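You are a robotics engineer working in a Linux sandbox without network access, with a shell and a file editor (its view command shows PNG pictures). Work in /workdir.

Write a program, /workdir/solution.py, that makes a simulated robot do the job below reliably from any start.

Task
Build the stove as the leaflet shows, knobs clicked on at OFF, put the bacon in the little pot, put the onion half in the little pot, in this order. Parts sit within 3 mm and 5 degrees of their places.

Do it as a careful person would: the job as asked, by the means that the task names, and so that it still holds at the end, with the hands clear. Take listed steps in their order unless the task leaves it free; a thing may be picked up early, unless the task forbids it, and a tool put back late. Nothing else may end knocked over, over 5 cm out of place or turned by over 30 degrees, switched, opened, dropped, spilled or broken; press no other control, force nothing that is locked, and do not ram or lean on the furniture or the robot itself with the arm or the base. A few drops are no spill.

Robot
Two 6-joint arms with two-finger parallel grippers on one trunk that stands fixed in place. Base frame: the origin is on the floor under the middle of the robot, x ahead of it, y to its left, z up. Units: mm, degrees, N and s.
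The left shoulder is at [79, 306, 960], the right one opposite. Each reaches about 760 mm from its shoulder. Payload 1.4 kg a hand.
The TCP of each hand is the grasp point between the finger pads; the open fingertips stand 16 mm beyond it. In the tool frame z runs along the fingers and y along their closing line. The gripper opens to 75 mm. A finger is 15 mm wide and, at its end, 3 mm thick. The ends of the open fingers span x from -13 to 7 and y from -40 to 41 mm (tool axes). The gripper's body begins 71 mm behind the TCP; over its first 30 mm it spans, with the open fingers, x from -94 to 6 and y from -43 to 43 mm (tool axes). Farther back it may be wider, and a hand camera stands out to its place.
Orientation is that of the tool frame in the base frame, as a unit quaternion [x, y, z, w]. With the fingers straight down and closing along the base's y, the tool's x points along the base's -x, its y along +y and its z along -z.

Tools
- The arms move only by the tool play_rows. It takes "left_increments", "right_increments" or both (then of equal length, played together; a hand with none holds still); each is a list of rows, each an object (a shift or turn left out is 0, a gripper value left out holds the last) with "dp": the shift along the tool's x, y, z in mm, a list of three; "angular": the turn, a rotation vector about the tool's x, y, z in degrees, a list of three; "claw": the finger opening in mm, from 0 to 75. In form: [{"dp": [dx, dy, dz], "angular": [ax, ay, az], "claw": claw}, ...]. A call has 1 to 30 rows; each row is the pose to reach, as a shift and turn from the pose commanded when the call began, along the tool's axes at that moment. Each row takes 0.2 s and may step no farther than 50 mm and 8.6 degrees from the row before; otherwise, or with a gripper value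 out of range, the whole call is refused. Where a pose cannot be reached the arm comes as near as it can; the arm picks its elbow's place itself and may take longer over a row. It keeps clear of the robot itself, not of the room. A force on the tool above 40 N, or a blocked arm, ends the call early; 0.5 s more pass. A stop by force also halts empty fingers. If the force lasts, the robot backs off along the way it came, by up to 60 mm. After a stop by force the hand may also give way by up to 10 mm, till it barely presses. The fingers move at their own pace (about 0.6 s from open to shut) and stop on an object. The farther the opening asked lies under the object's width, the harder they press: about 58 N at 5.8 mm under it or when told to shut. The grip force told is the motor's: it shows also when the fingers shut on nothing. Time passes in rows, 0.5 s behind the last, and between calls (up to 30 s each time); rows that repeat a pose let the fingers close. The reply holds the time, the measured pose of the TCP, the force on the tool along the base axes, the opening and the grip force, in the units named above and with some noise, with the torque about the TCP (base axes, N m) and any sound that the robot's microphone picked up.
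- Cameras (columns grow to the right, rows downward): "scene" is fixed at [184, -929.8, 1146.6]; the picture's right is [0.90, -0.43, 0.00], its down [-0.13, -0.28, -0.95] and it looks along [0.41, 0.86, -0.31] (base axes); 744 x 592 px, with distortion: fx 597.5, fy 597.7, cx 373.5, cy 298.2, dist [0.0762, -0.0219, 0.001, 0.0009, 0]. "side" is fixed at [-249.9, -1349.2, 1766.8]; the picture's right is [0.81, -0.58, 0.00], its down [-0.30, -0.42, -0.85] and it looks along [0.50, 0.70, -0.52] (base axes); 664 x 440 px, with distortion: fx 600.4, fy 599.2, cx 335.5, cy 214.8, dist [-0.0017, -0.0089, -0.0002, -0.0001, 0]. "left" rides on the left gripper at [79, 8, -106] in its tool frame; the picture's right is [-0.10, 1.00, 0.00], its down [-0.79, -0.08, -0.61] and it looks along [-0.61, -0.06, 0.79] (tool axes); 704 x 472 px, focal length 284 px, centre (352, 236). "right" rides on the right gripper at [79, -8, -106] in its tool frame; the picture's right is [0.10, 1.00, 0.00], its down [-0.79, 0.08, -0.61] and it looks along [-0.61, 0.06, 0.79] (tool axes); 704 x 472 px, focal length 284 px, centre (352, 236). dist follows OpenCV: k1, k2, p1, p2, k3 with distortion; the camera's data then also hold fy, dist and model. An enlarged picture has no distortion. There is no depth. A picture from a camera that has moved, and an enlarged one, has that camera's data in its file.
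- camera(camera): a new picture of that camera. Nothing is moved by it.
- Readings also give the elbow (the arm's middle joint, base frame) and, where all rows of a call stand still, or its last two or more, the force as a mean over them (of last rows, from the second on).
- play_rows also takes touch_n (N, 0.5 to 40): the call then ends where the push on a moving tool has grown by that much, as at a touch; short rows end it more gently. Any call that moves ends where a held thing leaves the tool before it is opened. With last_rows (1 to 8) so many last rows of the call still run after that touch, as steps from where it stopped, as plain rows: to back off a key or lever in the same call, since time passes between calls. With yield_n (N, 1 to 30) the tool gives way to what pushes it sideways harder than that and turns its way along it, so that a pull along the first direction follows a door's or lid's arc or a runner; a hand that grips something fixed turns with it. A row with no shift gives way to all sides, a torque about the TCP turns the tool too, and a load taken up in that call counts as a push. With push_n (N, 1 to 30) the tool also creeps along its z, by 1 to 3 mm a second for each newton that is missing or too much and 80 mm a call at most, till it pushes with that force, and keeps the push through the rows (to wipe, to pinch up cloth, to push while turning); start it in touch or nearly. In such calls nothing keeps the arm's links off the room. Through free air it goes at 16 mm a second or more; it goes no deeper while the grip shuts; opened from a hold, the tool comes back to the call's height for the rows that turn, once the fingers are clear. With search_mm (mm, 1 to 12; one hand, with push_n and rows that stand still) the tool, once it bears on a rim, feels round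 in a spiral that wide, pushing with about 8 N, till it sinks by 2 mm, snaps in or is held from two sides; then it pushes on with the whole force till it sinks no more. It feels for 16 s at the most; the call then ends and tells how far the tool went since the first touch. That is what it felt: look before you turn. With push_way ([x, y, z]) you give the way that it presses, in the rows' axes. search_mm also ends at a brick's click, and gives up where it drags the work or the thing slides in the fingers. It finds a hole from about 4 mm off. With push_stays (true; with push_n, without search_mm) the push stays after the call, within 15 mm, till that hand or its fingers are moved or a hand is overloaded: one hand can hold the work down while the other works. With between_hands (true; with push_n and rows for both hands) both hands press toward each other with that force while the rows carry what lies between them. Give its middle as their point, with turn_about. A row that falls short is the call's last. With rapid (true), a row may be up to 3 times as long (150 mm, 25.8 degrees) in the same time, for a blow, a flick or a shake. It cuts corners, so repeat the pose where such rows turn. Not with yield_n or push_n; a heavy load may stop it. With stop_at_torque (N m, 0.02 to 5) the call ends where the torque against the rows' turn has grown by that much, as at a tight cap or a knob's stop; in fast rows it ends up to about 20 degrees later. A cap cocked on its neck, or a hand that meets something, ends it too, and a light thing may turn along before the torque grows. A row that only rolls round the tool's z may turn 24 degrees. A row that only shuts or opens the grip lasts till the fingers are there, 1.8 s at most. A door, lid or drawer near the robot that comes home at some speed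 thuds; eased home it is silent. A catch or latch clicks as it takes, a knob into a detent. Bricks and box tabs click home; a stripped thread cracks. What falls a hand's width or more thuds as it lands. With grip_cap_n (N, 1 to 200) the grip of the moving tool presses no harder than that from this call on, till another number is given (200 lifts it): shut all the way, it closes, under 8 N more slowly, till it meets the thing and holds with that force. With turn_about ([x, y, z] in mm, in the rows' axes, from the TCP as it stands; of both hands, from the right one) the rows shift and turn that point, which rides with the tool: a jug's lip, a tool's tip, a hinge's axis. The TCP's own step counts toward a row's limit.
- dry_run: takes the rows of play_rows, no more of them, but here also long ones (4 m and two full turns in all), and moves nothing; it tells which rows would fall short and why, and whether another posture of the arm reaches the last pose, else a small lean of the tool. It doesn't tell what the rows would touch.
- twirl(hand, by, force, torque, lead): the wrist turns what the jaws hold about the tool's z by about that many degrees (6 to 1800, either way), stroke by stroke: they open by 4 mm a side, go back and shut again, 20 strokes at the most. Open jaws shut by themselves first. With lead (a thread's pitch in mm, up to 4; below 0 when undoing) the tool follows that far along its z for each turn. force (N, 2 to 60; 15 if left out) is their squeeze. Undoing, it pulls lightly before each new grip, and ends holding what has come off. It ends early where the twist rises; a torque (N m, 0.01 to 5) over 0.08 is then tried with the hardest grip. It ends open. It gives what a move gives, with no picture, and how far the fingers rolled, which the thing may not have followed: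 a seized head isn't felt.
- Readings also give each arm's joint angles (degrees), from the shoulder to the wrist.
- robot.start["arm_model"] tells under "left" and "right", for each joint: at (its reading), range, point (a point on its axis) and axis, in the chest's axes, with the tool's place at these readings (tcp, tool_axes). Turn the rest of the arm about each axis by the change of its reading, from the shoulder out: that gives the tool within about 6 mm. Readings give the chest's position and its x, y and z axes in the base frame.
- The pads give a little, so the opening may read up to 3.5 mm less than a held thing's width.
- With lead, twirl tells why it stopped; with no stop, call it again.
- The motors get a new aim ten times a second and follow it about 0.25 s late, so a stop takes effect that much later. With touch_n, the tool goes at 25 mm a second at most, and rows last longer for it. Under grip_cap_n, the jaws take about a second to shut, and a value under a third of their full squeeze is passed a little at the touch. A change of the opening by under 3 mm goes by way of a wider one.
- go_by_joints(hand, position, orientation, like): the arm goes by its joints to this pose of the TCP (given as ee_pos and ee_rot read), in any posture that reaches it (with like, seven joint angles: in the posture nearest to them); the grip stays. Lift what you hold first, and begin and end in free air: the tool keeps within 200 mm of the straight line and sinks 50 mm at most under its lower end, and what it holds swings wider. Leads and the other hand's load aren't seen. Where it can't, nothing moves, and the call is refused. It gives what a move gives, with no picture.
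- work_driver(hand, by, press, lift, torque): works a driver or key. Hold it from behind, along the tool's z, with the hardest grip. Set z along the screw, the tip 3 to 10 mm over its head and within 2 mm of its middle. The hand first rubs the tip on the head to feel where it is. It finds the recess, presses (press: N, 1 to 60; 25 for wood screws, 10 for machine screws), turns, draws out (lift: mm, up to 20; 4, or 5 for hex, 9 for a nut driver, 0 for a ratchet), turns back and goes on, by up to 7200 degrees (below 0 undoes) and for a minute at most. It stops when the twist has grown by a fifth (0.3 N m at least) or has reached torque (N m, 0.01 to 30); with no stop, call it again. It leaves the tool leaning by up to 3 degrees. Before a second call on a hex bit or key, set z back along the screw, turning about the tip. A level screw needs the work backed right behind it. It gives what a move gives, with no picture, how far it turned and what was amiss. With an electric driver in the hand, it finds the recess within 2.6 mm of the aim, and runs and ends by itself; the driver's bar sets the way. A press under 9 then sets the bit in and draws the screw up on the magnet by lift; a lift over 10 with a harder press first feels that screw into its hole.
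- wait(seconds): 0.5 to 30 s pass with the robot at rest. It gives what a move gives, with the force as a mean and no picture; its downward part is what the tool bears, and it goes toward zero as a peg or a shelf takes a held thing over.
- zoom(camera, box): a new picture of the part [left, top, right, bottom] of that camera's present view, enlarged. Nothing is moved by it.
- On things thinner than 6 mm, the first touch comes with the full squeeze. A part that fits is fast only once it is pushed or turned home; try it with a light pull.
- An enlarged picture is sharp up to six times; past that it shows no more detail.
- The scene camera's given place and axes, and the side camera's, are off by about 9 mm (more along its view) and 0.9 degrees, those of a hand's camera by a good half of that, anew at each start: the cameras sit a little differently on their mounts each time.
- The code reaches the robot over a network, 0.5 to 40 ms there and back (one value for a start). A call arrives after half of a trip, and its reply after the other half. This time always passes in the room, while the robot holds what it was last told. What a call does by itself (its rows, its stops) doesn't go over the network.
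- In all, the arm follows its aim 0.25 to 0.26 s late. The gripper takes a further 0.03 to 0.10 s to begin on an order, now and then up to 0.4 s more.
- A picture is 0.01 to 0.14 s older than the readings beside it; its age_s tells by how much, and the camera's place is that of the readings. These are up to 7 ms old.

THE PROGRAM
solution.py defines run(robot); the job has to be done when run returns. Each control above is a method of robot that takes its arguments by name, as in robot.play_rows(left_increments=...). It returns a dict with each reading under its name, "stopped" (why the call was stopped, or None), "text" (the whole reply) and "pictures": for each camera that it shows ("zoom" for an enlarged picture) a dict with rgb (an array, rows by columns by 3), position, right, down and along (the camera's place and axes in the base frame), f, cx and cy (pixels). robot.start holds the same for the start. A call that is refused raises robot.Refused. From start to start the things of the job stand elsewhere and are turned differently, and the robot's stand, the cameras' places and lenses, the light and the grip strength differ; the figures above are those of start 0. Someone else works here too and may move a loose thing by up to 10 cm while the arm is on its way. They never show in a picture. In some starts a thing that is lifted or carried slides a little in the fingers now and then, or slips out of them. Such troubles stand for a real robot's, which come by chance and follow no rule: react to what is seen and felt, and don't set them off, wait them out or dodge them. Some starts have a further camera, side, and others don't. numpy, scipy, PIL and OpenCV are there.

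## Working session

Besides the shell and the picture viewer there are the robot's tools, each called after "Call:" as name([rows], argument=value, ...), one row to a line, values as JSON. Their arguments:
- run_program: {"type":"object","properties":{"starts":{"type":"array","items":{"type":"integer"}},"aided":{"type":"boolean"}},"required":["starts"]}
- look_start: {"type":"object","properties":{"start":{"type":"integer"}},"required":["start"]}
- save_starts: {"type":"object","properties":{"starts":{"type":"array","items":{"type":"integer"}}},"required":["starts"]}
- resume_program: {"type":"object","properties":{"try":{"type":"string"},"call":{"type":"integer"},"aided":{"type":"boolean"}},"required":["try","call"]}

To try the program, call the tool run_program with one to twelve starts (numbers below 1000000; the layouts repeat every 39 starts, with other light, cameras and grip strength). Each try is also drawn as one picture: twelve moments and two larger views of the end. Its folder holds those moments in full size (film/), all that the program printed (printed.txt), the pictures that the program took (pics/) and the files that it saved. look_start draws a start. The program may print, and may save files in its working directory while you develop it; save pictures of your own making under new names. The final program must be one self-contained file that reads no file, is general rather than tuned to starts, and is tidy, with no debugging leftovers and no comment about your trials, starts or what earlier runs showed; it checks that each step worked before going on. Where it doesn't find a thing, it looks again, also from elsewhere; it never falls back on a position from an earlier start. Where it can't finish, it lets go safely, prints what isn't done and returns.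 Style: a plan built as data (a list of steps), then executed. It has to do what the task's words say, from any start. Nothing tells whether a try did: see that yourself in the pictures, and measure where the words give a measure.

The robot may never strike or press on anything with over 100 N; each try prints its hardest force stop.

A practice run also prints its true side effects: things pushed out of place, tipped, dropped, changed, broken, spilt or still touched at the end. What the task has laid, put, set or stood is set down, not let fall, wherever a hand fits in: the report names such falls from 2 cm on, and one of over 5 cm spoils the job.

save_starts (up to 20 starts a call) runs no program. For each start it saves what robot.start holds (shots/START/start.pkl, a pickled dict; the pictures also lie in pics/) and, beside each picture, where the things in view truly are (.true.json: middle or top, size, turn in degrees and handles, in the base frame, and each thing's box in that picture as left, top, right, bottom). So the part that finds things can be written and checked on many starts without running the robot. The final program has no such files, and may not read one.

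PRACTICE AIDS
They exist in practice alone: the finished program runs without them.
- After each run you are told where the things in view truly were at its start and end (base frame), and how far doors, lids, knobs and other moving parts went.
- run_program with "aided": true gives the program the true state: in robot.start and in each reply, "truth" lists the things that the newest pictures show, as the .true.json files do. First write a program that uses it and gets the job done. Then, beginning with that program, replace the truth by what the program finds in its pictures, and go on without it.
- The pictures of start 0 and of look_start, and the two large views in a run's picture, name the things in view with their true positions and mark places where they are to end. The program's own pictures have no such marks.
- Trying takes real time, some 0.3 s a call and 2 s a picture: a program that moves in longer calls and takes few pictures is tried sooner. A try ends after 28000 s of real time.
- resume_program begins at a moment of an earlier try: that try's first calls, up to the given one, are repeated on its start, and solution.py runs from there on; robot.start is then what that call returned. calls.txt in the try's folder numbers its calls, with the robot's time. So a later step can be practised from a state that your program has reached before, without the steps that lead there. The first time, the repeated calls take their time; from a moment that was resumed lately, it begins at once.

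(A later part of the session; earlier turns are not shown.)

```bash
cd /workdir; cat src/80_actions.py
```

```text
# ---------------------------------------------------------------- doing the work

# Stances of a hand: azimuth (outward) and distance from its shoulder, height, tilt and twist.
PARKED = (35, 250, 1000, 0, 0)
LOOKOUTS = ((12, 225, 1000, -8, 0), (12, 380, 1020, 3, 0), (-35, 400, 1020, 5, 0), (-35, 235, 1000, -8, 0))
MORE_LOOKOUTS = ((28, 300, 990, -5, -25), (-10, 310, 960, -5, 0), (-55, 330, 980, 0, 20))
FAST, STEADY, SLOW = 45, 18, 7
TRIES = 9

# Blur makes a part look smaller, and so farther away: by this share of its distance for each mm that a pixel spans.
SEEMING_DEPTH = 0.0055

# Where a part is aimed, outward and sideways of its place, each time that it has not found its guide.
PROBES = ((0, 0, 0), (0, 0, 0), (-1.8, 0, 0), (1.8, 0, 0), (0, 1.8, 0), (0, -1.8, 0))


class Builder:
    """Looks at the table and moves the parts, one arm at a time."""

    def __init__(self, robot):
        self.calibration = Calibration()
        self.arms = [Arm(robot, hand, self.calibration) for hand in SIDES]
        self.scene = Scene(self.calibration)
        self.working, self.aim, self.last_seen, self.stove_lost = self.arms[0], None, None, False
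        self.ruled_out, self.given_up, self.begun, self.troubled = [], [], None, False

    # -- moving

    def travel(self, arm, goal, **options):
        """Lift the hand, take it over whatever stands in its way, and bring it down to a pose."""
        self.use(arm)
        start, points, routes = arm.tool, hand_points(OPEN), []
        if arm.held:
            underside = np.vstack([circle(arm.held.kind.radius, 0, 24), circle(arm.held.kind.radius / 2, 0)])
            points = np.vstack([points, np.c_[carry(arm.grip, underside), np.zeros(len(underside))]])
        blocks = self.scene.blocks(arm.held)
        for height in max(start[2, 3] + 15, goal[2, 3]) + np.arange(0, 200, 15):
            up, down = arm.straight(start, 0, height - start[2, 3]), arm.straight(goal, height - goal[2, 3], 0)
            across = np.array([arm.pose_of(joints) for joints in np.linspace(up[-1], down[0], 30)])
            crowded = ((25 - gaps(blocks, across, points, enough=25.0).min(1)) ** 2).sum()
            routes.append((crowded + height / 3, up, down))
            if crowded < 5:
                break
        _, up, down = min(routes, key=lambda route: route[0])
        arm.trim = np.zeros(6)
        arm.glide((up[1:], STEADY), (down[:1], FAST), (down[1:], STEADY), **options)

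    def stand(self, arm, azimuth, distance, height, *more):
        """Take the open hand to a stance, or as much higher as it takes to keep clear."""
        if not self.scene.boards:
            self.use(arm)
            return arm.glide(([arm.stance(azimuth, distance, height, *more)], FAST), rest=2)
        tools = np.array([arm.pose_of(arm.stance(azimuth, distance, height + up, *more)) for up in range(0, 106, 15)])
        free = gaps(self.scene.blocks(), tools, hand_points(OPEN), enough=20.0).min(0)
        return self.travel(arm, tools[np.argmax(free)], rest=2, claw=OPEN)

    def use(self, arm):
        """Make room for this arm by parking the other one."""
        if self.working is not arm:
            self.stand(self.working, *PARKED)
        self.working = arm

    # -- looking

    def look_round(self, arm, stances):
        views = []
        for stance in stances:
            self.stand(arm, *stance)
            views.append(arm.look())
        return views

    def look_down(self, arm, point, height, short=15, tilt=5, twist=0, size=None):
        """A view from a hand at that height above a point, and short of it."""
        way = (point - shoulder(arm.side))[:2]
        azimuth, distance = arm.side * heading(way) - twist / 5, max(length(way) - short, 235)
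        self.stand(arm, azimuth, distance, point[2] + height, tilt, twist, point)
        return arm.look(point, size)

    def sight_stove(self, view):
        """Correct the calibration by the stove as the view shows it; give the fit."""
        fit = fit_stove(self.scene, view)
        debug_note("   stove", fit.score, fit.count, difference(fit.frame, self.scene.stove))  #DBG
        if fit.score > GOOD_FIT:
            self.calibration.absorb(view, fit)
        return fit

    def track_stove(self, view):
        """Sight the stove while at work on it. If it is in plain view but does not fit, it has been moved."""
        fit = self.sight_stove(view)
        if fit.count > 250 and fit.score < NO_FIT:
            self.stove_lost = True
            raise Trouble("the stove is not where it was")

    def regain_stove(self):
        """Look for the stove round its last place."""
        self.calibration.put_stove(self.scene.stove)
        self.calibrate(self.working, [])
        if self.calibration.covariance[0, 0] > 50 ** 2:
            self.use(next(arm for arm in self.arms if arm is not self.working))
            raise Trouble("the stove does not show")
        self.stove_lost = False

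    def discover_stove(self, arm):
        """Look round for the stove, wherever it stands; give the views."""
        views, found = [], []
        for stances in (LOOKOUTS, MORE_LOOKOUTS):
            views += self.look_round(arm, stances)
            found += [(find_stove(view), view) for view in views[len(found):]]
            fit, view = max(found, key=lambda pair: (pair[0].score - 0.3) * pair[0].count)
            if fit.score > GOOD_FIT and fit.count > 300:
                self.calibration.put_stove(fit.frame)
                self.calibration.absorb(view, fit)
                return views
        raise Trouble(f"the {arm.hand} camera does not show the stove")

    def calibrate(self, arm, views):
        """Look at the stove from three sides, and take in the other views of it as well; give all views."""
        close = []
        for how in ((190, 60, 10, 0), (140, 70, 10, 35), (140, 120, 25, -35)):
            close.append(self.look_down(arm, self.scene.stove[:3, 3], *how))
            self.sight_stove(close[-1])
        for view in views:
            self.calibration.moved(arm.side, math.inf)
            self.sight_stove(arm.place(view))
        return views + close

    def survey(self):
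        """Find the stove, the boards and the parts."""
        for arm in self.arms:
            arm.anchor(arm.stance(*PARKED))
        self.scene.loose = []
        left, right = self.arms
        views = self.calibrate(left, self.discover_stove(left))
        views += self.calibrate(right, self.look_round(right, LOOKOUTS))
        boards = []
        for arm in self.arms:
            fit = find_board(self.scene, [view.arm.place(view) for view in views], arm.side)
            if fit.score < POOR_FIT:
                views += self.look_round(arm, MORE_LOOKOUTS)
                fit = find_board(self.scene, views, arm.side)
            boards.append(fit.frame)
            debug_note("board", fit.score, fit.frame[:3, 3] - self.scene.stove[:3, 3])  #DBG
        self.scene.boards = boards
        self.take_stock(views)
        self.search(MORE_LOOKOUTS)
        debug_note("survey", self.calibration.state[:4], [(t.kind.name, t.frame[:3, 3]) for t in self.scene.loose])  #DBG
        return True

    def examine(self, kinds, place):
        """Go and look whether a part of these kinds lies at a place; give the score and the part."""
        arm = min(self.arms, key=lambda arm: length(place - shoulder(arm.side)) - 60 * (arm is self.working))
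        view = self.look_down(arm, place, 115, size=2 * kinds[0].radius + 80)
        score, thing = identify(self.scene, [view], kinds, place, closely=True)
        debug_fit("examine", view, thing.kind, Fit(thing.frame, score, 0, None), pose(None, place), [])  #DBG
        return score * (length((thing.frame[:3, 3] - place)[:2]) < 32), thing

    def take_stock(self, views):
        """Search the views for all parts whose places are not known, and look closely at what is in doubt."""
        def times_in(records, thing):
            return sum(name == thing.kind.name and length(there - thing.frame[:3, 3]) < 25 for name, there in records)

        def worth(candidate):
            match, score, thing = candidate
            return match + 2 * score - 0.45 * times_in(self.given_up, thing) - 9 * times_in(self.ruled_out, thing)

        scene = self.scene
        for kinds, _ in PARTS:
            name = kinds[0].name
            for candidate in sorted(find_parts(scene, views, kinds) if scene.lacking(name) else (), key=worth)[::-1]:
                match, score, thing = candidate
                place = thing.frame[:3, 3]
                if not scene.lacking(name) or scene.taken(thing.kind, thing.frame) or worth(candidate) < 0.8:
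                    continue
                if score < (GOOD_FIT if match > 0.7 else GOOD_FIT + 0.1):
                    score, thing = self.examine(kinds, place)
                if score > GOOD_FIT and not scene.taken(thing.kind, thing.frame):
                    scene.loose.append(thing)
                else:
                    self.ruled_out.append((name, place))

    def search(self, *rounds):
        """While parts are lacking, look for them: where one was last seen, then from the rounds of stances."""
        place, self.last_seen = self.last_seen, None
        if place is not None and self.scene.lacking():
            self.take_stock([self.look_down(self.working, place, 190, short) for short in (70, -30)])
        for stances, arm in itertools.product(rounds, sorted(self.arms, key=lambda arm: arm is not self.working)):
            if self.scene.lacking():
                self.take_stock(self.look_round(arm, stances))
        self.ruled_out = []

    def forget(self, thing):
        """Count a part as lacking, to be looked for round its last place."""
        self.scene.loose.remove(thing)
        self.given_up.append((thing.kind.name, thing.frame[:3, 3]))
        self.last_seen, self.aim = self.scene.grounded(thing.frame[None, :2, 3])[0], None

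    def inspect(self, arm, thing):
        """Measure a loose part from close by."""
        kind, scene, place = thing.kind, self.scene, thing.frame[:3, 3]
        view = arm.look(carry(thing.frame, UP * kind.height / 2), 2 * kind.radius + 60)
        others = [(STOVE, scene.stove), *scene.bodies(thing)]
        fit = fit_part(scene, [view], kind, [thing.frame, *scene.rests(kind, place, yaw_of(thing.frame))], 12, others)
        if fit.score < GOOD_FIT + 0.15:
            free = refine([view], [(kind.shape, HOME)], thing.frame, spread(4, 5), others)
            turned = fit_any_turn(scene, [view], kind, place, 25, others)
            fit = fit_askew(view, kind, best_fit([fit, turned, free._replace(score=free.score - 0.06)]), others)
        if kind is POT:
            fit = fit_handles([view], fit, others, thing.frame)
        debug_fit("inspect", view, kind, fit, thing.frame, others)  #DBG
        if fit.score < GOOD_FIT:
            self.forget(thing)
            raise Trouble(f"the {kind.name} is not where it was")
        thing.frame = fit.frame

    def measure_grip(self, view):
        """Find how the held part sits in the hand."""
        arm = view.arm
        fit = fit_in_hand(view, arm.held.kind, arm.tool, arm.grip)
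        debug_fit("in hand", view, arm.held.kind, fit, arm.tool @ arm.grip, [], arm.tool)  #DBG
        if fit.score < NO_FIT:
            raise Trouble(f"the {arm.held.kind.name} does not show in the hand")
        arm.grip = inverse(arm.tool) @ fit.frame

    def measure_seat(self, view, thing, landing):
        """Measure a part that should sit at landing; give how far it is off, or None if it does not show there."""
        kind, scene = thing.kind, self.scene
        place, others = scene.stove @ landing, [(STOVE, scene.stove), *scene.bodies(thing)]
        tries = [place @ pose(rot_z(yaw)) for yaw in ((0, -8, 8) if kind.period else (0,))]
        fit = fit_near(view, kind, place, spread(2.5, (3, 3, 4)), others, tries, 15)
        if kind is POT:
            fit = fit_handles([view], fit, others)
        debug_fit("check", view, kind, fit, place, others, scene.stove)  #DBG
        if fit.score < GOOD_FIT:
            return None
        sight = fit.frame[:3, 3] - view.frame[:3, 3]
        thing.frame = shift(*-sight * length(sight) / view.f * SEEMING_DEPTH) @ fit.frame
        off = difference(inverse(scene.stove) @ thing.frame, landing)
        return np.r_[off[:5], wrap(off[5], kind.period) if kind.period else 0.0]

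    # -- handling

    def approach(self, things, step):
        """Bring a hand over the part that is easiest to take to its place, and plan its carry from a close look."""
        seen = None
        for inertia in (3, 3, 7, 12, 18):
            legs = [(plan_leg(self.scene, self.arms, thing, goals_of(self.scene, step, thing.kind), inertia), thing)
                    for thing in things]
            leg, thing = min(legs, key=lambda pair: pair[0].cost)
            debug_note(" leg", thing.kind.name, leg.arm.hand, leg.cost, "tilt", 180 - lean_of(leg.hold), "final", leg.final, leg.arm.joints_for(thing.frame @ leg.hold), leg.arm.joints_for(self.scene.stove @ leg.landing @ leg.hold))  #DBG
            if leg.cost > UNSAFE_COST:
                self.forget(thing)
                raise Trouble(f"the {thing.kind.name} cannot be carried to its place from where it seems to be")
            things, self.aim = [thing], thing.frame @ leg.hold
            hover = shift(z=HOVER) @ self.aim
            off = difference(hover, leg.arm.tool)
            if seen is leg.arm and length(off[:3]) < 25 and length(off[3:]) < 25:
                return thing, leg
            roomy = gaps(ROBOT_BLOCKS, hover[None], hand_points(OPEN)).min() > 8
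            self.travel(leg.arm, hover, claw=OPEN if roomy else leg.width + 2 * FINGER_GAP)
            self.inspect(leg.arm, thing)
            seen = leg.arm
        raise Trouble(f"no hold on the {thing.kind.name} was found")

    def take(self, thing, leg):
        """Close the fingers on a part."""
        arm, kind, tool = leg.arm, thing.kind, thing.frame @ leg.hold
        way = arm.straight(tool, 30, 0, way_in(tool))
        arm.glide((way[:1], STEADY), (way[1:], SLOW), claw=opening(self.scene.blocks(thing), tool, leg.width))
        for _ in range(3):
            miss = difference(arm.tool, tool)
            debug_note("   take miss", miss)  #DBG
            if length(miss[:2]) < 1.8 and abs(miss[2] - 0.2) < 1.4 or miss[2] > 6:
                break
            arm.correct(arm.aimed(np.zeros(3), tool[:3, 3]))
        miss = difference(arm.tool, tool)
        if max(length(miss[:2]), abs(miss[2])) > 4.8:
            raise Trouble(f"the fingers did not get round the {kind.name}")
        arm.play([arm.order], claw=0, grip_cap_n=kind.squeeze)
        debug_note("   gripped", arm.width, leg.width, arm.reply[arm.hand + "_finger_force"], difference(arm.tool, tool))  #DBG
        if not 0.78 * leg.width < arm.width < leg.width + 4.5:
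            raise Trouble(f"the fingers did not close on the {kind.name}")
        arm.held, arm.grip, arm.heard = thing, inverse(arm.tool) @ thing.frame, ""
        arm.grip[1, 3] = inverse(leg.hold)[1, 3]

    def lower(self, arm, landing, entry):
        """Line the held part up over its guide and let it down; give how far it stays off its landing."""
        aim, shoulder_only = max(entry - 2.5, 0), np.eye(6)[1]
        first = arm.nearly(shift(z=aim) @ landing @ inverse(arm.grip))
        rise = shoulder_only / jacobian(arm.side, first, landing[:3, 3])[2, 1]
        arm.glide(([first + rise * (entry - aim + 7 if entry else 12)], SLOW))
        for _ in range(4):
            first = arm.aimed(arm.grip[:3, 3], landing[:3, 3] + aim * UP)
            debug_note("   line up", first - arm.joints)  #DBG
            if np.abs(first - arm.joints)[3:].max() < 0.2:
                break
            arm.correct(np.where(shoulder_only, arm.joints, first))
        first = np.where(shoulder_only, first, arm.joints)
        if not entry:
            arm.correct(first + 6 * rise)
        misses = []
        for depth in (aim + 2, aim + 6) if entry else (1, 4):
            way = arm.straight(arm.pose_of(first), 0, -depth) if aim > 5 else [first, first - rise * depth]
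            arm.glide((way[-1:] if misses else way, 0.6 * SLOW))
            misses.append(difference(arm.tool @ arm.grip, landing))
            debug_note("   lowered", misses[-1], arm.reply[arm.hand + "_wrist_force"])  #DBG
            if misses[-1][2] < (1.2 if entry else 1.8):
                break
        return np.r_[misses[0][:2], misses[-1][2]]

    def press(self, arm):
        """Push the held knob down, harder and harder, till it clicks."""
        seated = arm.joints
        for push in (6, 9, 11):
            if "snap" not in arm.heard:
                arm.follow([seated], push=push)
                debug_note("   push", push, difference(arm.tool, arm.pose_of(seated)), arm.reply[arm.hand + "_wrist_force"])  #DBG
        if "snap" not in arm.heard:
            raise Trouble("the knob did not click")

    def set_down(self, leg):
        """Carry the held part to its landing and let it go there."""
        arm, scene, kind = leg.arm, self.scene, leg.arm.held.kind
        self.aim = scene.stove @ leg.landing @ leg.hold
        self.travel(arm, scene.stove @ leg.landing @ shift(z=leg.entry + 22) @ inverse(arm.grip))
        miss, outward = np.zeros(3), rot_z(heading(self.aim[:3, 3] - shoulder(arm.side)))
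        probes = PROBES if leg.entry else PROBES[:1] * 3
        for number, probe in enumerate(probes, 1):
            view = arm.look()
            self.measure_grip(view)
            self.track_stove(view)
            aside = outward @ probe - 0.6 * miss * [1, 1, 0]
            miss = self.lower(arm, shift(*aside) @ scene.stove @ leg.landing, leg.entry)
            on_guide = miss[2] > max(3.0, leg.entry / 2) and leg.entry > 0
            off_centre = length((aside + miss)[:2]) > 1.6 and kind is POT and leg.final
            if miss[2] < 7 and (number == len(probes) or not (on_guide or off_centre)):
                break
            arm.glide((arm.straight(arm.tool, 0, leg.entry + 22 - miss[2]), STEADY))
        else:
            raise Trouble(f"the {kind.name} does not go down on its place")
        if kind is KNOB and leg.final:
            self.press(arm)
        self.let_go(arm, leg.entry)

    def let_go(self, arm, entry=0.0):
        """Relax the arm, open the fingers and draw them back."""
        thing, arm.held, arm.trim = arm.held, None, np.zeros(6)
        arm.follow([arm.joints], rest=0)
        thing.frame = arm.tool @ arm.grip
        arm.play([arm.order], claw=opening(self.scene.blocks(thing), arm.tool, arm.width + 1.5))
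        arm.glide((arm.straight(arm.tool, 0, 20), SLOW), (arm.straight(arm.tool, 35, entry + HOVER), STEADY))

    def check(self, arm, thing, landing):
        """Look at a part on the stove, from up to three sides; if it sits as it should, count it as built in."""
        scene, kind, offs = self.scene, thing.kind, []
        for twist in (0, 35, -35):
            if twist or kind is POT:
                view = self.look_down(arm, (scene.stove @ landing)[:3, 3], 140, 40, 5, twist, 300)
            else:
                view = arm.look()
            self.track_stove(view)
            if (off := self.measure_seat(view, thing, landing)) is not None:
                offs.append(off)
                off = np.mean(offs[-2:], 0)
                misfit = max(length(off[:2]) / 2.2, abs(off[2]) / 2.7, length(off[3:5]) / 3.5, abs(off[5]) / 3.8)
                if kind is KNOB or misfit < (0.7 if len(offs) == 1 and twist >= 0 else 1):
                    return scene.build_in(thing, nudged(landing, off * [1, 1, 0, 0, 0, 1]))
                if len(offs) > 1 and misfit > 1.5:
                    break
        raise Trouble(f"the {kind.name} does not sit right")

    def check_food(self, arm, thing, landing):
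        """Look into the pot for a piece of food. If it does not show there, it may show nowhere else either."""
        scene, kinds = self.scene, next(kinds for kinds, _ in PARTS if kinds[0].name == thing.kind.name)
        for twist in (0, 35, -35):
            view = self.look_down(arm, (scene.stove @ landing)[:3, 3], 140, 0, 5, twist, 300)
            self.sight_stove(view)
            place = scene.grounded((scene.stove @ landing)[None, :2, 3])[0]
            score, seen = identify(scene, [view], kinds, place, True, thing)
            debug_fit("check", view, seen.kind, Fit(seen.frame, score, 0, None), scene.stove @ landing, [])  #DBG
            if score > POOR_FIT and length((seen.frame - scene.stove @ scene.pot.frame)[:2, 3]) < POT_FLOOR_RADIUS:
                thing.kind = seen.kind
                return scene.build_in(thing, inverse(scene.stove) @ seen.frame)
        self.forget(thing)
        self.search(LOOKOUTS)
        if not scene.lacking(thing.kind.name):
            raise Trouble(f"the {thing.kind.name} lies outside the pot")
        return scene.built.append(Thing(thing.kind, landing))

    def check_again(self, step):
        """Look whether the part of an earlier step still sits right; if not, it counts as loose again."""
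        thing = next(thing for thing in self.scene.built if thing.kind.name == step.name)
        seats = [step.seat @ pose(rot_z(yaw)) for yaw in range(0, 360, thing.kind.period)]
        landing = min(seats, key=lambda seat: length(difference(seat, thing.frame)))
        self.scene.built.remove(thing)
        self.scene.loose.append(thing)
        thing.frame = self.scene.stove @ thing.frame
        self.check(self.working, thing, landing)

    def put_back(self, arm):
        """Set the held part down where it was taken."""
        arm.glide((arm.straight(arm.tool, 0, 15), SLOW))
        self.travel(arm, shift(z=25) @ arm.held.frame @ inverse(arm.grip))
        self.lower(arm, arm.held.frame, 0.0)
        self.let_go(arm)

    def recover(self):
        """After trouble: put back what the hand still holds, draw the hand back and give it a fresh order."""
        arm = self.working
        if self.aim is not None:
            arm.shunned.append(self.aim)
        self.aim = None
        for _ in range(3):
            if arm.held and arm.width < 2:
                arm.held.frame = arm.tool @ arm.grip
                self.forget(arm.held)
                arm.held = None
            try:
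                if arm.held:
                    self.put_back(arm)
            except Trouble as trouble:
                print(trouble)
        arm.held, arm.trim = None, np.zeros(6)
        arm.play([arm.order], claw=min(arm.width + 10, OPEN))
        arm.glide((arm.straight(arm.tool, 0, 45), STEADY))
        arm.anchor(arm.motors)

    def persist(self, action, *arguments):
        """Repeat an action till it tells whether it has worked, and recover from each trouble on the way."""
        for _ in range(TRIES):
            try:
                if self.troubled:
                    self.recover()
                    self.troubled = False
                if (outcome := action(*arguments)) is not None:
                    return outcome
            except Trouble as trouble:
                print(trouble)
                debug_note("TROUBLE", trouble)  #DBG
                self.troubled = True
        return False

    def work_on(self, step):
        """Take a step of the plan one carry further; tell whether it is done, or None while it goes on."""
        scene = self.scene
        debug_note("STEP", step.words, time.time() - DBG["t0"])  #DBG
        if step.again and any(thing.kind.name == step.name for thing in scene.built):
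            self.check_again(step)
            return True
        if self.stove_lost:
            self.regain_stove()
        if self.last_seen is not None or not any(loose.kind.name == step.name for loose in scene.loose):
            self.search(LOOKOUTS, MORE_LOOKOUTS)
        things = [loose for loose in scene.loose if loose.kind.name == step.name]
        if not things:
            return False
        begun = [loose for loose in things if loose is self.begun or loose.frame[2, 3] > scene.table + 40]
        thing, leg = self.approach(begun or things, step)
        self.begun = thing
        self.take(thing, leg)
        self.set_down(leg)
        if leg.final:
            self.aim = None
            leg.arm.play([leg.arm.order], claw=OPEN)
            (self.check_food if step.seat is None else self.check)(leg.arm, thing, leg.landing)
            return True
        thing.frame = pose(rot_z(yaw_of(thing.frame)), scene.grounded(thing.frame[None, :2, 3])[0])
        return None

    def retire(self):
        """Park the working arm."""
        self.use(None)
        return True
```

```bash
cd /workdir; cat src/70_planning.py src/90_run.py src/60_seeing.py
```

```text
# ---------------------------------------------------------------- choosing holds and routes

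HOVER, FINGER_GAP = 50.0, 4.0
RELAY_COST, UNSAFE_COST = 9.0, 70.0

# Heights above the pot's floor at which food may be let go where the hand does not fit in, with their costs.
DROPS, LONGEST_FALL = ((0, 0), (7, 2), (13, 4), (17, 8), (24, 24), (32, 30), (39, 38)), 42

# A place for a part: its pose on the stove, the turns that are as good, how high above it the part meets its
# guide, and its cost.
Goal = namedtuple("Goal", "seat turns entry cost")

# One carry. hold is the tool's pose on the part, landing the part's pose on the stove when it is set down.
Leg = namedtuple("Leg", "cost arm hold width landing entry final")


def crowding(blocks, tools, width):
    """The cost of each tool pose from how near the hand comes to obstacles."""
    free = gaps(blocks, tools, hand_points(width), enough=10.0)
    return (1.5 * np.maximum(3 - free, 0) ** 2 + (10 - free) / 10).sum(0)


def opening(blocks, tool, width):
    """How far to open the fingers round a part, so that they have room on both their sides."""
    least = crowding(blocks, tool[None], width + 2 * FINGER_GAP)
    for gap in (10.0, 8.0, 6.0, 5.0):
        if crowding(blocks, tool[None], width + 3 * gap) < least + 1:
            return min(width + 2 * gap, OPEN)
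    return width + 2 * FINGER_GAP


def way_in(tools):
    """The steepest direction along the pads, from which the fingers come down round a part."""
    return unit(UP - tools[..., :3, 1] * tools[..., 2:3, 1])


def posture_costs(arm, tools):
    """The cost of each tool pose from how awkward it is for the arm; endless if out of reach."""
    joints, raised = arm.joints_for(tools), arm.joints_for(shift(z=0.6 * HOVER) @ tools)
    elbow, sway, roll = (joints[..., k] - arm.offsets[k] for k in (2, 4, 5))
    costs = (np.maximum(62 - elbow, elbow - 130).clip(0) / 14) ** 2 + ((sway - 90) / 30) ** 2 + (roll / 70) ** 2
    for failed in arm.shunned:
        near = np.linalg.norm(tools[:, :3, 3] - failed[:3, 3], axis=1) < 30
        costs += 8 * near * np.exp(6 * ((tools[:, :3, :3] * failed[:3, :3]).sum((1, 2)) - 3))
    return np.where((arm.spare(joints) > 4) & (arm.spare(raised) > 1), costs, np.inf)


def hold_costs(arms, kind, frame, turns, blocks):
    """The cost of each hold on a part that stands at frame and is turned, by turn, arm, azimuth and variant."""
    tools, allowed = frame @ kind.holds.poses, np.isfinite(kind.holds.costs)
    wanted = np.any([np.roll(allowed, angle // AZIMUTHS.step, 0) for angle in turns], 0)
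    costs = np.full((len(arms), *wanted.shape), np.inf)
    costs[:, wanted] = [posture_costs(arm, tools[wanted]) for arm in arms]
    for width in np.unique(kind.holds.widths) if blocks else ():
        chosen = (costs.min(0) < 25) & (kind.holds.widths == width)
        near, opened = tools[chosen], width + 2 * FINGER_GAP
        near[:, :3, 3] += 30 * way_in(near)
        costs[:, chosen] += np.maximum(crowding(blocks, tools[chosen], opened), crowding(ROBOT_BLOCKS, near, opened))
        costs[:, ~chosen & (kind.holds.widths == width)] = np.inf
    return np.array([np.roll(costs, -angle // AZIMUTHS.step, 1) for angle in turns])


def leant(kind, place, lean):
    """The pose of a part that touches down at a place with its top leant towards the robot."""
    rotation = rot_y(-lean)
    height = kind.radius * rotation[2, 0] + kind.height / 2 * rotation[2, 2]
    return pose(rotation, place + height * UP) @ shift(z=-kind.height / 2)


def plan_leg(scene, arms, thing, goals, inertia):
    """The next carry on a part's cheapest way to one of its goals.

    Where no hand can take it there in one hold, it is first set down where it can be taken anew.
    inertia is the cost of a hold that lies far from where its arm is now.
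    """
    kind, blocks = thing.kind, scene.blocks(thing)
    take = hold_costs(arms, kind, thing.frame, [0], blocks)[0] + kind.holds.costs
    take += [inertia * np.minimum(np.abs(arm.joints_for(thing.frame @ kind.holds.poses) - arm.joints).sum(-1) / 90, 1)
             for arm in arms]

    def cheapest(costs, goal, final):
        which, arm, azimuth, variant = np.unravel_index(np.argmin(costs), costs.shape)
        return Leg(costs.min(), arms[arm], kind.holds.poses[azimuth, variant], kind.holds.widths[variant],
                   goal.seat @ pose(rot_z(goal.turns[which])), goal.entry, final)

    legs, finish = [], np.full_like(take, np.inf)
    for goal in sorted(goals, key=lambda goal: goal.cost):
        if goal.cost < finish.min() + 4:
            put = 2 * hold_costs(arms, kind, scene.stove @ goal.seat, goal.turns, blocks) + goal.cost
            legs.append(cheapest(take + put, goal, True))
            finish = np.minimum(finish, put.min(0) + kind.holds.costs)

    def relay(spot, lean, obstacles):
        seat, turns = leant(kind, spot, lean), range(0, 360 if lean else kind.period or 360, 10)
        there = hold_costs(arms, kind, shift(*spot), turns, obstacles)
        onward = (there + finish).min((1, 2, 3), keepdims=True) + RELAY_COST + lean
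        there = hold_costs(arms, kind, seat, turns, obstacles) if lean else there
        return cheapest(take + there + onward, Goal(inverse(scene.stove) @ seat, turns, 0.0, 0.0), False)

    for lean in (0, 20):
        if min(leg.cost for leg in legs) > take.min() + finish.min() + RELAY_COST + lean:
            bounds = sorted(((relay(spot, lean, []).cost, *spot) for spot in scene.free_spots(thing)))
            for bound, *spot in bounds[:25]:
                if bound + 2 < min(leg.cost for leg in legs):
                    legs.append(relay(np.array(spot), lean, blocks))
    return min(legs, key=lambda leg: leg.cost)


def goals_in_pot(scene, kind):
    """Places in the pot for a piece of food, with room left for another; low, level and far ones cost least."""
    floor = carry(scene.stove @ scene.pot.frame, POT_FLOOR * UP)
    inside = [(other, frame[:3, 3]) for other, frame in scene.things(*scene.loose) if other.name in FOOD]
    places = np.vstack([circle(POT_FLOOR_RADIUS - kind.radius - 4, 0), circle(19, 0)[:12 * bool(inside)]])
    goals = []
    for place, (drop, fall_cost), lean in itertools.product(places, DROPS, (0, 18, 36)):
        touch = max((other.radius + kind.radius + 1 - length((there - floor - place)[:2]) for other, there in inside),
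                    default=0)
        cost = max(touch, 0) ** 2 / 2 if inside else 1 - place[0] / length(place)
        seat = inverse(scene.stove) @ leant(kind, floor + place + drop * UP, lean)
        fall = carry(seat, UP * kind.height / 2)[2] - kind.height / 2 - scene.pot.frame[2, 3] - POT_FLOOR
        if fall < LONGEST_FALL:
            goals.append(Goal(seat, ALL_ROUND, POT.height - POT_FLOOR - drop, cost + fall_cost + lean / 2.5))
    return goals


def goals_of(scene, step, kind):
    if step.seat is None:
        return goals_in_pot(scene, kind)
    return [Goal(step.seat, range(0, 360, kind.period or 10), step.entry, 0.0)]


# ---------------------------------------------------------------- the plan

# seat is the part's pose on the stove (None: in the pot); entry is how high above it the part meets its guide.
# A step marked again looks at a part that is in its place already, and sets it anew only if it has shifted.
Step = namedtuple("Step", "words name seat entry again", defaults=(False,))

PLAN = [
    Step("click the left knob on at OFF", KNOB.name, shift(*STEMS[0], 3.3), 12.7),
    Step("click the right knob on at OFF", KNOB.name, shift(*STEMS[1], 3.3), 12.7),
    Step("put an alloy base on the left tube", BASE.name, shift(*BURNERS[0], 5.0), 14.2),
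    Step("put an alloy base on the right tube", BASE.name, shift(*BURNERS[1], 5.0), 14.2),
    Step("put a brass ring on the left base", RING.name, shift(*BURNERS[0], 16.6), 6.6),
    Step("put a brass ring on the right base", RING.name, shift(*BURNERS[1], 16.6), 6.6),
    Step("put a black cover on the left ring", COVER.name, shift(*BURNERS[0], 23.8), 4.5),
    Step("put a black cover on the right ring", COVER.name, shift(*BURNERS[1], 23.8), 4.5),
    Step("put a pan support round the left burner", SUPPORT.name, shift(*BURNERS[0], 0.0), 4.9),
    Step("put a pan support round the right burner", SUPPORT.name, shift(*BURNERS[1], 0.0), 4.9),
    Step("put the little pot on the right support", POT.name, shift(*BURNERS[1], 49.9), 0.0),
    Step("put the bacon in the little pot", BACON.name, None, 0.0),
    Step("put the onion half in the little pot", ONION.name, None, 0.0),
    Step("see that the little pot still sits right", POT.name, shift(*BURNERS[1], 49.9), 0.0, True),
]


def run(robot):
    robot = debug_start(robot)  #DBG
    builder, done = Builder(robot), 0
    if builder.persist(builder.survey):
        while done < len(PLAN) and builder.persist(builder.work_on, PLAN[done]):
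            done += 1
    builder.persist(builder.retire)
    for step in PLAN[done:]:
        print("not done:", step.words)
# ---------------------------------------------------------------- finding things in pictures

GOOD_FIT, POOR_FIT, NO_FIT = 0.45, 0.36, 0.29
SLID = 1.25


def best_fit(fits):
    return max(fits, key=lambda fit: fit.score, default=Fit(HOME, 0.0, 0, None))


def fit_stove_about(view, frame, turns, reach=60, bodies=((STOVE, HOME),), others=()):
    """The best fit of the stove within reach (mm) of a pose, turned by about one of the angles."""
    starts = slide(view, bodies, [frame @ pose(rot_z(yaw)) for yaw in turns], reach, others, grain=3, keep=3)
    fits = [refine([view], bodies, start, spread(15, 4), others, reach=8) for _, start in starts]
    return best_fit(fit for fit in fits if fit.count > 100)


def find_stove(view):
    """The best fit of the stove anywhere within reach."""
    places = floor_grid((250, -500), (800, 700), 16)
    origins = np.dstack([places, np.full(places.shape[:2], WORKTOP + STOVE_HEIGHT)])
    turns = [yaw + half for yaw in range(-12, 13, 6) for half in (0, 180)]
    yaws = range(0, 180, 12)
    likely = likely_places(colour_match([view], STOVE_COLOURS, origins, yaws), origins, yaws, 3)
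    return best_fit(fit_stove_about(view, frame, turns) for _, frame in likely)


def fit_stove(scene, view):
    """The stove, with the parts that are fast on it, near where it is expected in the view."""
    arm, doubt = view.arm, np.sqrt(np.diag(scene.calibration.doubt(view)))
    fast = [thing for thing in scene.built if thing.kind.name not in (POT.name, *FOOD)]
    bodies = [(STOVE, HOME)] + [(thing.kind.shape, thing.frame) for thing in fast]
    others = scene.bodies(arm.held, *fast) + ([(arm.held.kind.shape, arm.tool @ arm.grip)] if arm.held else [])
    if doubt[:3].max() > 80:
        return fit_stove_about(view, scene.stove, range(-32, 33, 4), 130, bodies, others)
    if doubt[:3].max() > 8:
        return fit_stove_about(view, scene.stove, range(-8, 9, 4), 60, bodies, others)
    prior = spread(3 * doubt[:3] + 1, 3 * doubt[3:] + 0.4)
    starts = slide(view, bodies, [scene.stove], 4 * doubt[:3].max() + 6, others, grain=2, keep=2)
    fits = [refine([view], bodies, scene.stove, prior, others, 6 if doubt[:3].max() > 3 else 3, start)
            for _, start in starts]
    return best_fit(fit for fit in fits if fit.count > 40)


def fit_near(view, kind, expected, prior, others, tries, reach):
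    """The fit of a part that should be at expected; where that is poor, the tries are slid over the view."""
    bodies = [(kind.shape, HOME)]
    fit = refine([view], bodies, expected, prior, others, reach=2.5)
    if fit.score > GOOD_FIT + 0.15:
        return fit
    return best_fit([fit] + [refine([view], bodies, start, 4 * prior, others, reach=2)
                             for _, start in slide(view, bodies, tries, reach, others, keep=4)])


def fit_in_hand(view, kind, tool, grip):
    """The fit of a held part: about as it was gripped, unless it has clearly turned or slid between the pads."""
    def refined(start, mm, degrees):
        rates = np.kron(np.eye(2), tool[:3, :3]) @ lever(np.eye(3), grip[:3, 3])
        prior = rates @ spread((mm, 0.7, mm), (2.5, degrees, 2.5)) @ rates.T
        return refine([view], bodies, tool @ grip, prior, reach=2.5, start=start)

    def worth(fit):
        return (fit.score - 0.25) * fit.count * (abs((inverse(tool) @ fit.frame @ inverse(grip))[1, 3]) < 3.5)

    bodies = [(kind.shape, HOME)]
    kept = refined(None, 0.6, 2)
    turns = itertools.product((0, -4, 4), sorted(range(-24, 25, 4), key=abs), (0, -4, 4))
    tries = [tool @ pose(turn(angles)) @ grip for angles in turns] if kept.score < GOOD_FIT + 0.2 else [tool @ grip]
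    starts = [None] + [start for reach in (3, 14) for _, start in slide(view, bodies, tries, reach, keep=5)]
    slid = max((refined(start, 5, 10) for start in starts), key=worth)
    debug_note("   kept/slid", kept.score, kept.count, slid.score, slid.count, worth(slid) / max(worth(kept), 1))  #DBG
    return slid if worth(slid) > SLID * worth(kept) and slid.score > GOOD_FIT + 0.05 else kept


def fit_handles(views, fit, others, known=None):
    """The pot's fit turned to where its handles show clearly; else as it is known to be turned, or with a poor score."""
    bodies, fixed = [(POT.shape, HOME)], spread(0.3, (0.2, 0.2, 4))
    fits = [refine(views, bodies, fit.frame @ pose(rot_z(yaw)), fixed, others, reach=2) for yaw in range(0, 180, 6)]
    worths, yaws = np.array([((turned.score - 0.3) * turned.count, yaw_of(turned.frame)) for turned in fits]).T
    best = np.argmax(worths)
    if worths[best] > worths[np.abs(wrap(yaws - yaws[best], 180)) > 10].max() + 8:
        return refine(views, bodies, fits[best].frame, spread(1.5, (0.5, 0.5, 2)), others, reach=1.5)
    if known is not None and length((fit.frame - known)[:2, 3]) < 8:
        return fit._replace(frame=fit.frame @ pose(rot_z(yaw_of(known) - yaw_of(fit.frame))))
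    return fit._replace(score=min(fit.score, POOR_FIT))


def find_board(scene, views, side):
    """The best fit of a board on that side of the stove."""
    middle, yaws = scene.stove[:2, 3] + [0, side * 390], range(-8, 9, 2)
    places = floor_grid(middle - 200, middle + 200, 4)
    origins = np.dstack([places, np.full(places.shape[:2], scene.table)])
    prior, others = spread((15, 15, 0.5), (0.1, 0.1, 3)), [(STOVE, scene.stove)]
    return best_fit(refine(views, [(BOARD, HOME)], frame, prior, others, reach=8)
                    for _, frame in likely_places(outline_match(views, BOARD_OUTLINE, origins, yaws), origins, yaws, 8))


def fit_part(scene, views, kind, frames, reach, others, keep=4):
    """The best fit of a part that rests as one of the frames does, within reach (mm) of there."""
    view, bodies, fits = views[0], [(kind.shape, HOME)], []
    eye = view.frame[:3, 3]
    for _, start in slide(view, bodies, frames, reach, others, grain=1.5, keep=keep):
        height = min(frames, key=lambda frame: np.abs(frame - start)[:3, :3].sum())[2, 3]
        place = eye + (start[:3, 3] - eye) * (height - eye[2]) / (start[2, 3] - eye[2])
        for rest in scene.rests(kind, place, yaw_of(start)):
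            if abs(lean_of(rest) - lean_of(start)) < 16:
                place = eye + (start[:3, 3] - eye) * (rest[2, 3] - eye[2]) / (start[2, 3] - eye[2])
                lean, slack = (6.0, 3.0) if lean_of(rest) > 1 else (0.6, 1.0)
                prior = spread((6, 6, slack), (lean, lean, 12 if kind.period else lean))
                fit = refine(views, bodies, pose(rest[:3, :3], place), prior, others, reach=2.5)
                fits.append(fit._replace(score=fit.score - 0.002 * lean))
    return best_fit(fits)


def fit_any_turn(scene, views, kind, place, reach, others):
    """The best fit of a part near a place, however it is turned."""
    yaws = range(0, kind.period, 15 if kind.radius < 40 else 8) or [0]
    frames = [rest for yaw in yaws for rest in scene.rests(kind, place, yaw)]
    fit = fit_part(scene, views, kind, frames, reach, others, keep=4 if kind.period else 2)
    if kind.period and kind is not POT and fit.score > 0.2:
        frames = [fit.frame @ pose(rot_z(yaw)) for yaw in yaws]
        fit = best_fit([fit, fit_part(scene, views, kind, frames, 2, others)])
    return fit


def fit_askew(view, kind, fit, others):
    """The fit as it is if it is good; else the best one near it, however the part leans."""
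    if fit.score > GOOD_FIT + 0.12 or not fit.count:
        return fit
    lean, bodies = math.degrees(math.atan(0.85 * BOARD_HEIGHT / kind.radius)), [(kind.shape, HOME)]
    leans = [turn(rot_z(way)[0] * lean * share) for way in range(0, 360, 30) for share in (0.5, 1.1)]
    yaws = yaw_of(fit.frame) + np.array([0, -7, 7] if kind.period else [0])
    frames = [fit.frame] + [pose(leant @ rot_z(yaw), fit.frame[:3, 3]) for leant in leans for yaw in yaws]
    free = best_fit(refine([view], bodies, start, spread(4, 5), others)
                    for _, start in slide(view, bodies, frames, 10, others, keep=6))
    return best_fit([fit, free._replace(score=free.score - 0.04)])


def clearest_views(views, kind, place, others):
    """The few views that show most of a part at that place, the best first."""
    def worth(view):
        return len(view.contour([(kind.shape, pose(None, place))], others)) / length(view.frame[:3, 3] - place)

    ranked = sorted(((worth(view), view) for view in views), key=lambda pair: -pair[0])
    return [view for value, view in ranked[:3] if value > 0.4 * ranked[0][0]]


def identify(scene, views, kinds, place, closely=False, itself=None):
    """The best (score, part) near a place for a part that lies in one of these ways."""
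    others = [(STOVE, scene.stove)] + [body for body in scene.bodies(itself) if length(body[1][:3, 3] - place) < 220]
    clear, found = clearest_views(views, kinds[0], place, others), [(0.0, Thing(kinds[0], shift(*place)))]
    for kind in kinds if clear else ():
        fit = fit_any_turn(scene, clear, kind, place, 25 if closely else 14, others)
        fit = fit_askew(clear[0], kind, fit, others) if closely else fit
        fit = fit_handles(clear, fit, others) if kind is POT and fit.score > 0.3 else fit
        found.append((fit.score, Thing(kind, fit.frame)))
    return max(found, key=lambda pair: pair[0])


def find_parts(scene, views, kinds):
    """What may be parts of these kinds, where no known thing is, as (colour match, score, part)."""
    low, high = scene.extent()
    origins = scene.grounded(floor_grid((max(low[0] - 110, 180), low[1] - 230), high + [0, 170], 5))
    found = []
    for match, frame in likely_places(colour_match(views, kinds[0].colours, origins, [0]), origins, [0], 16):
        if len(found) < scene.lacking(kinds[0].name) + 3 and match > 0.1 and not scene.taken(kinds[0], frame):
            found.append((match, *identify(scene, views, kinds, frame[:3, 3])))
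            debug_note("candidate", found[-1][2].kind.name, frame[:3, 3], match, found[-1][1], found[-1][2].frame[:3, 3], lean_of(found[-1][2].frame), yaw_of(found[-1][2].frame))  #DBG
    return found
```

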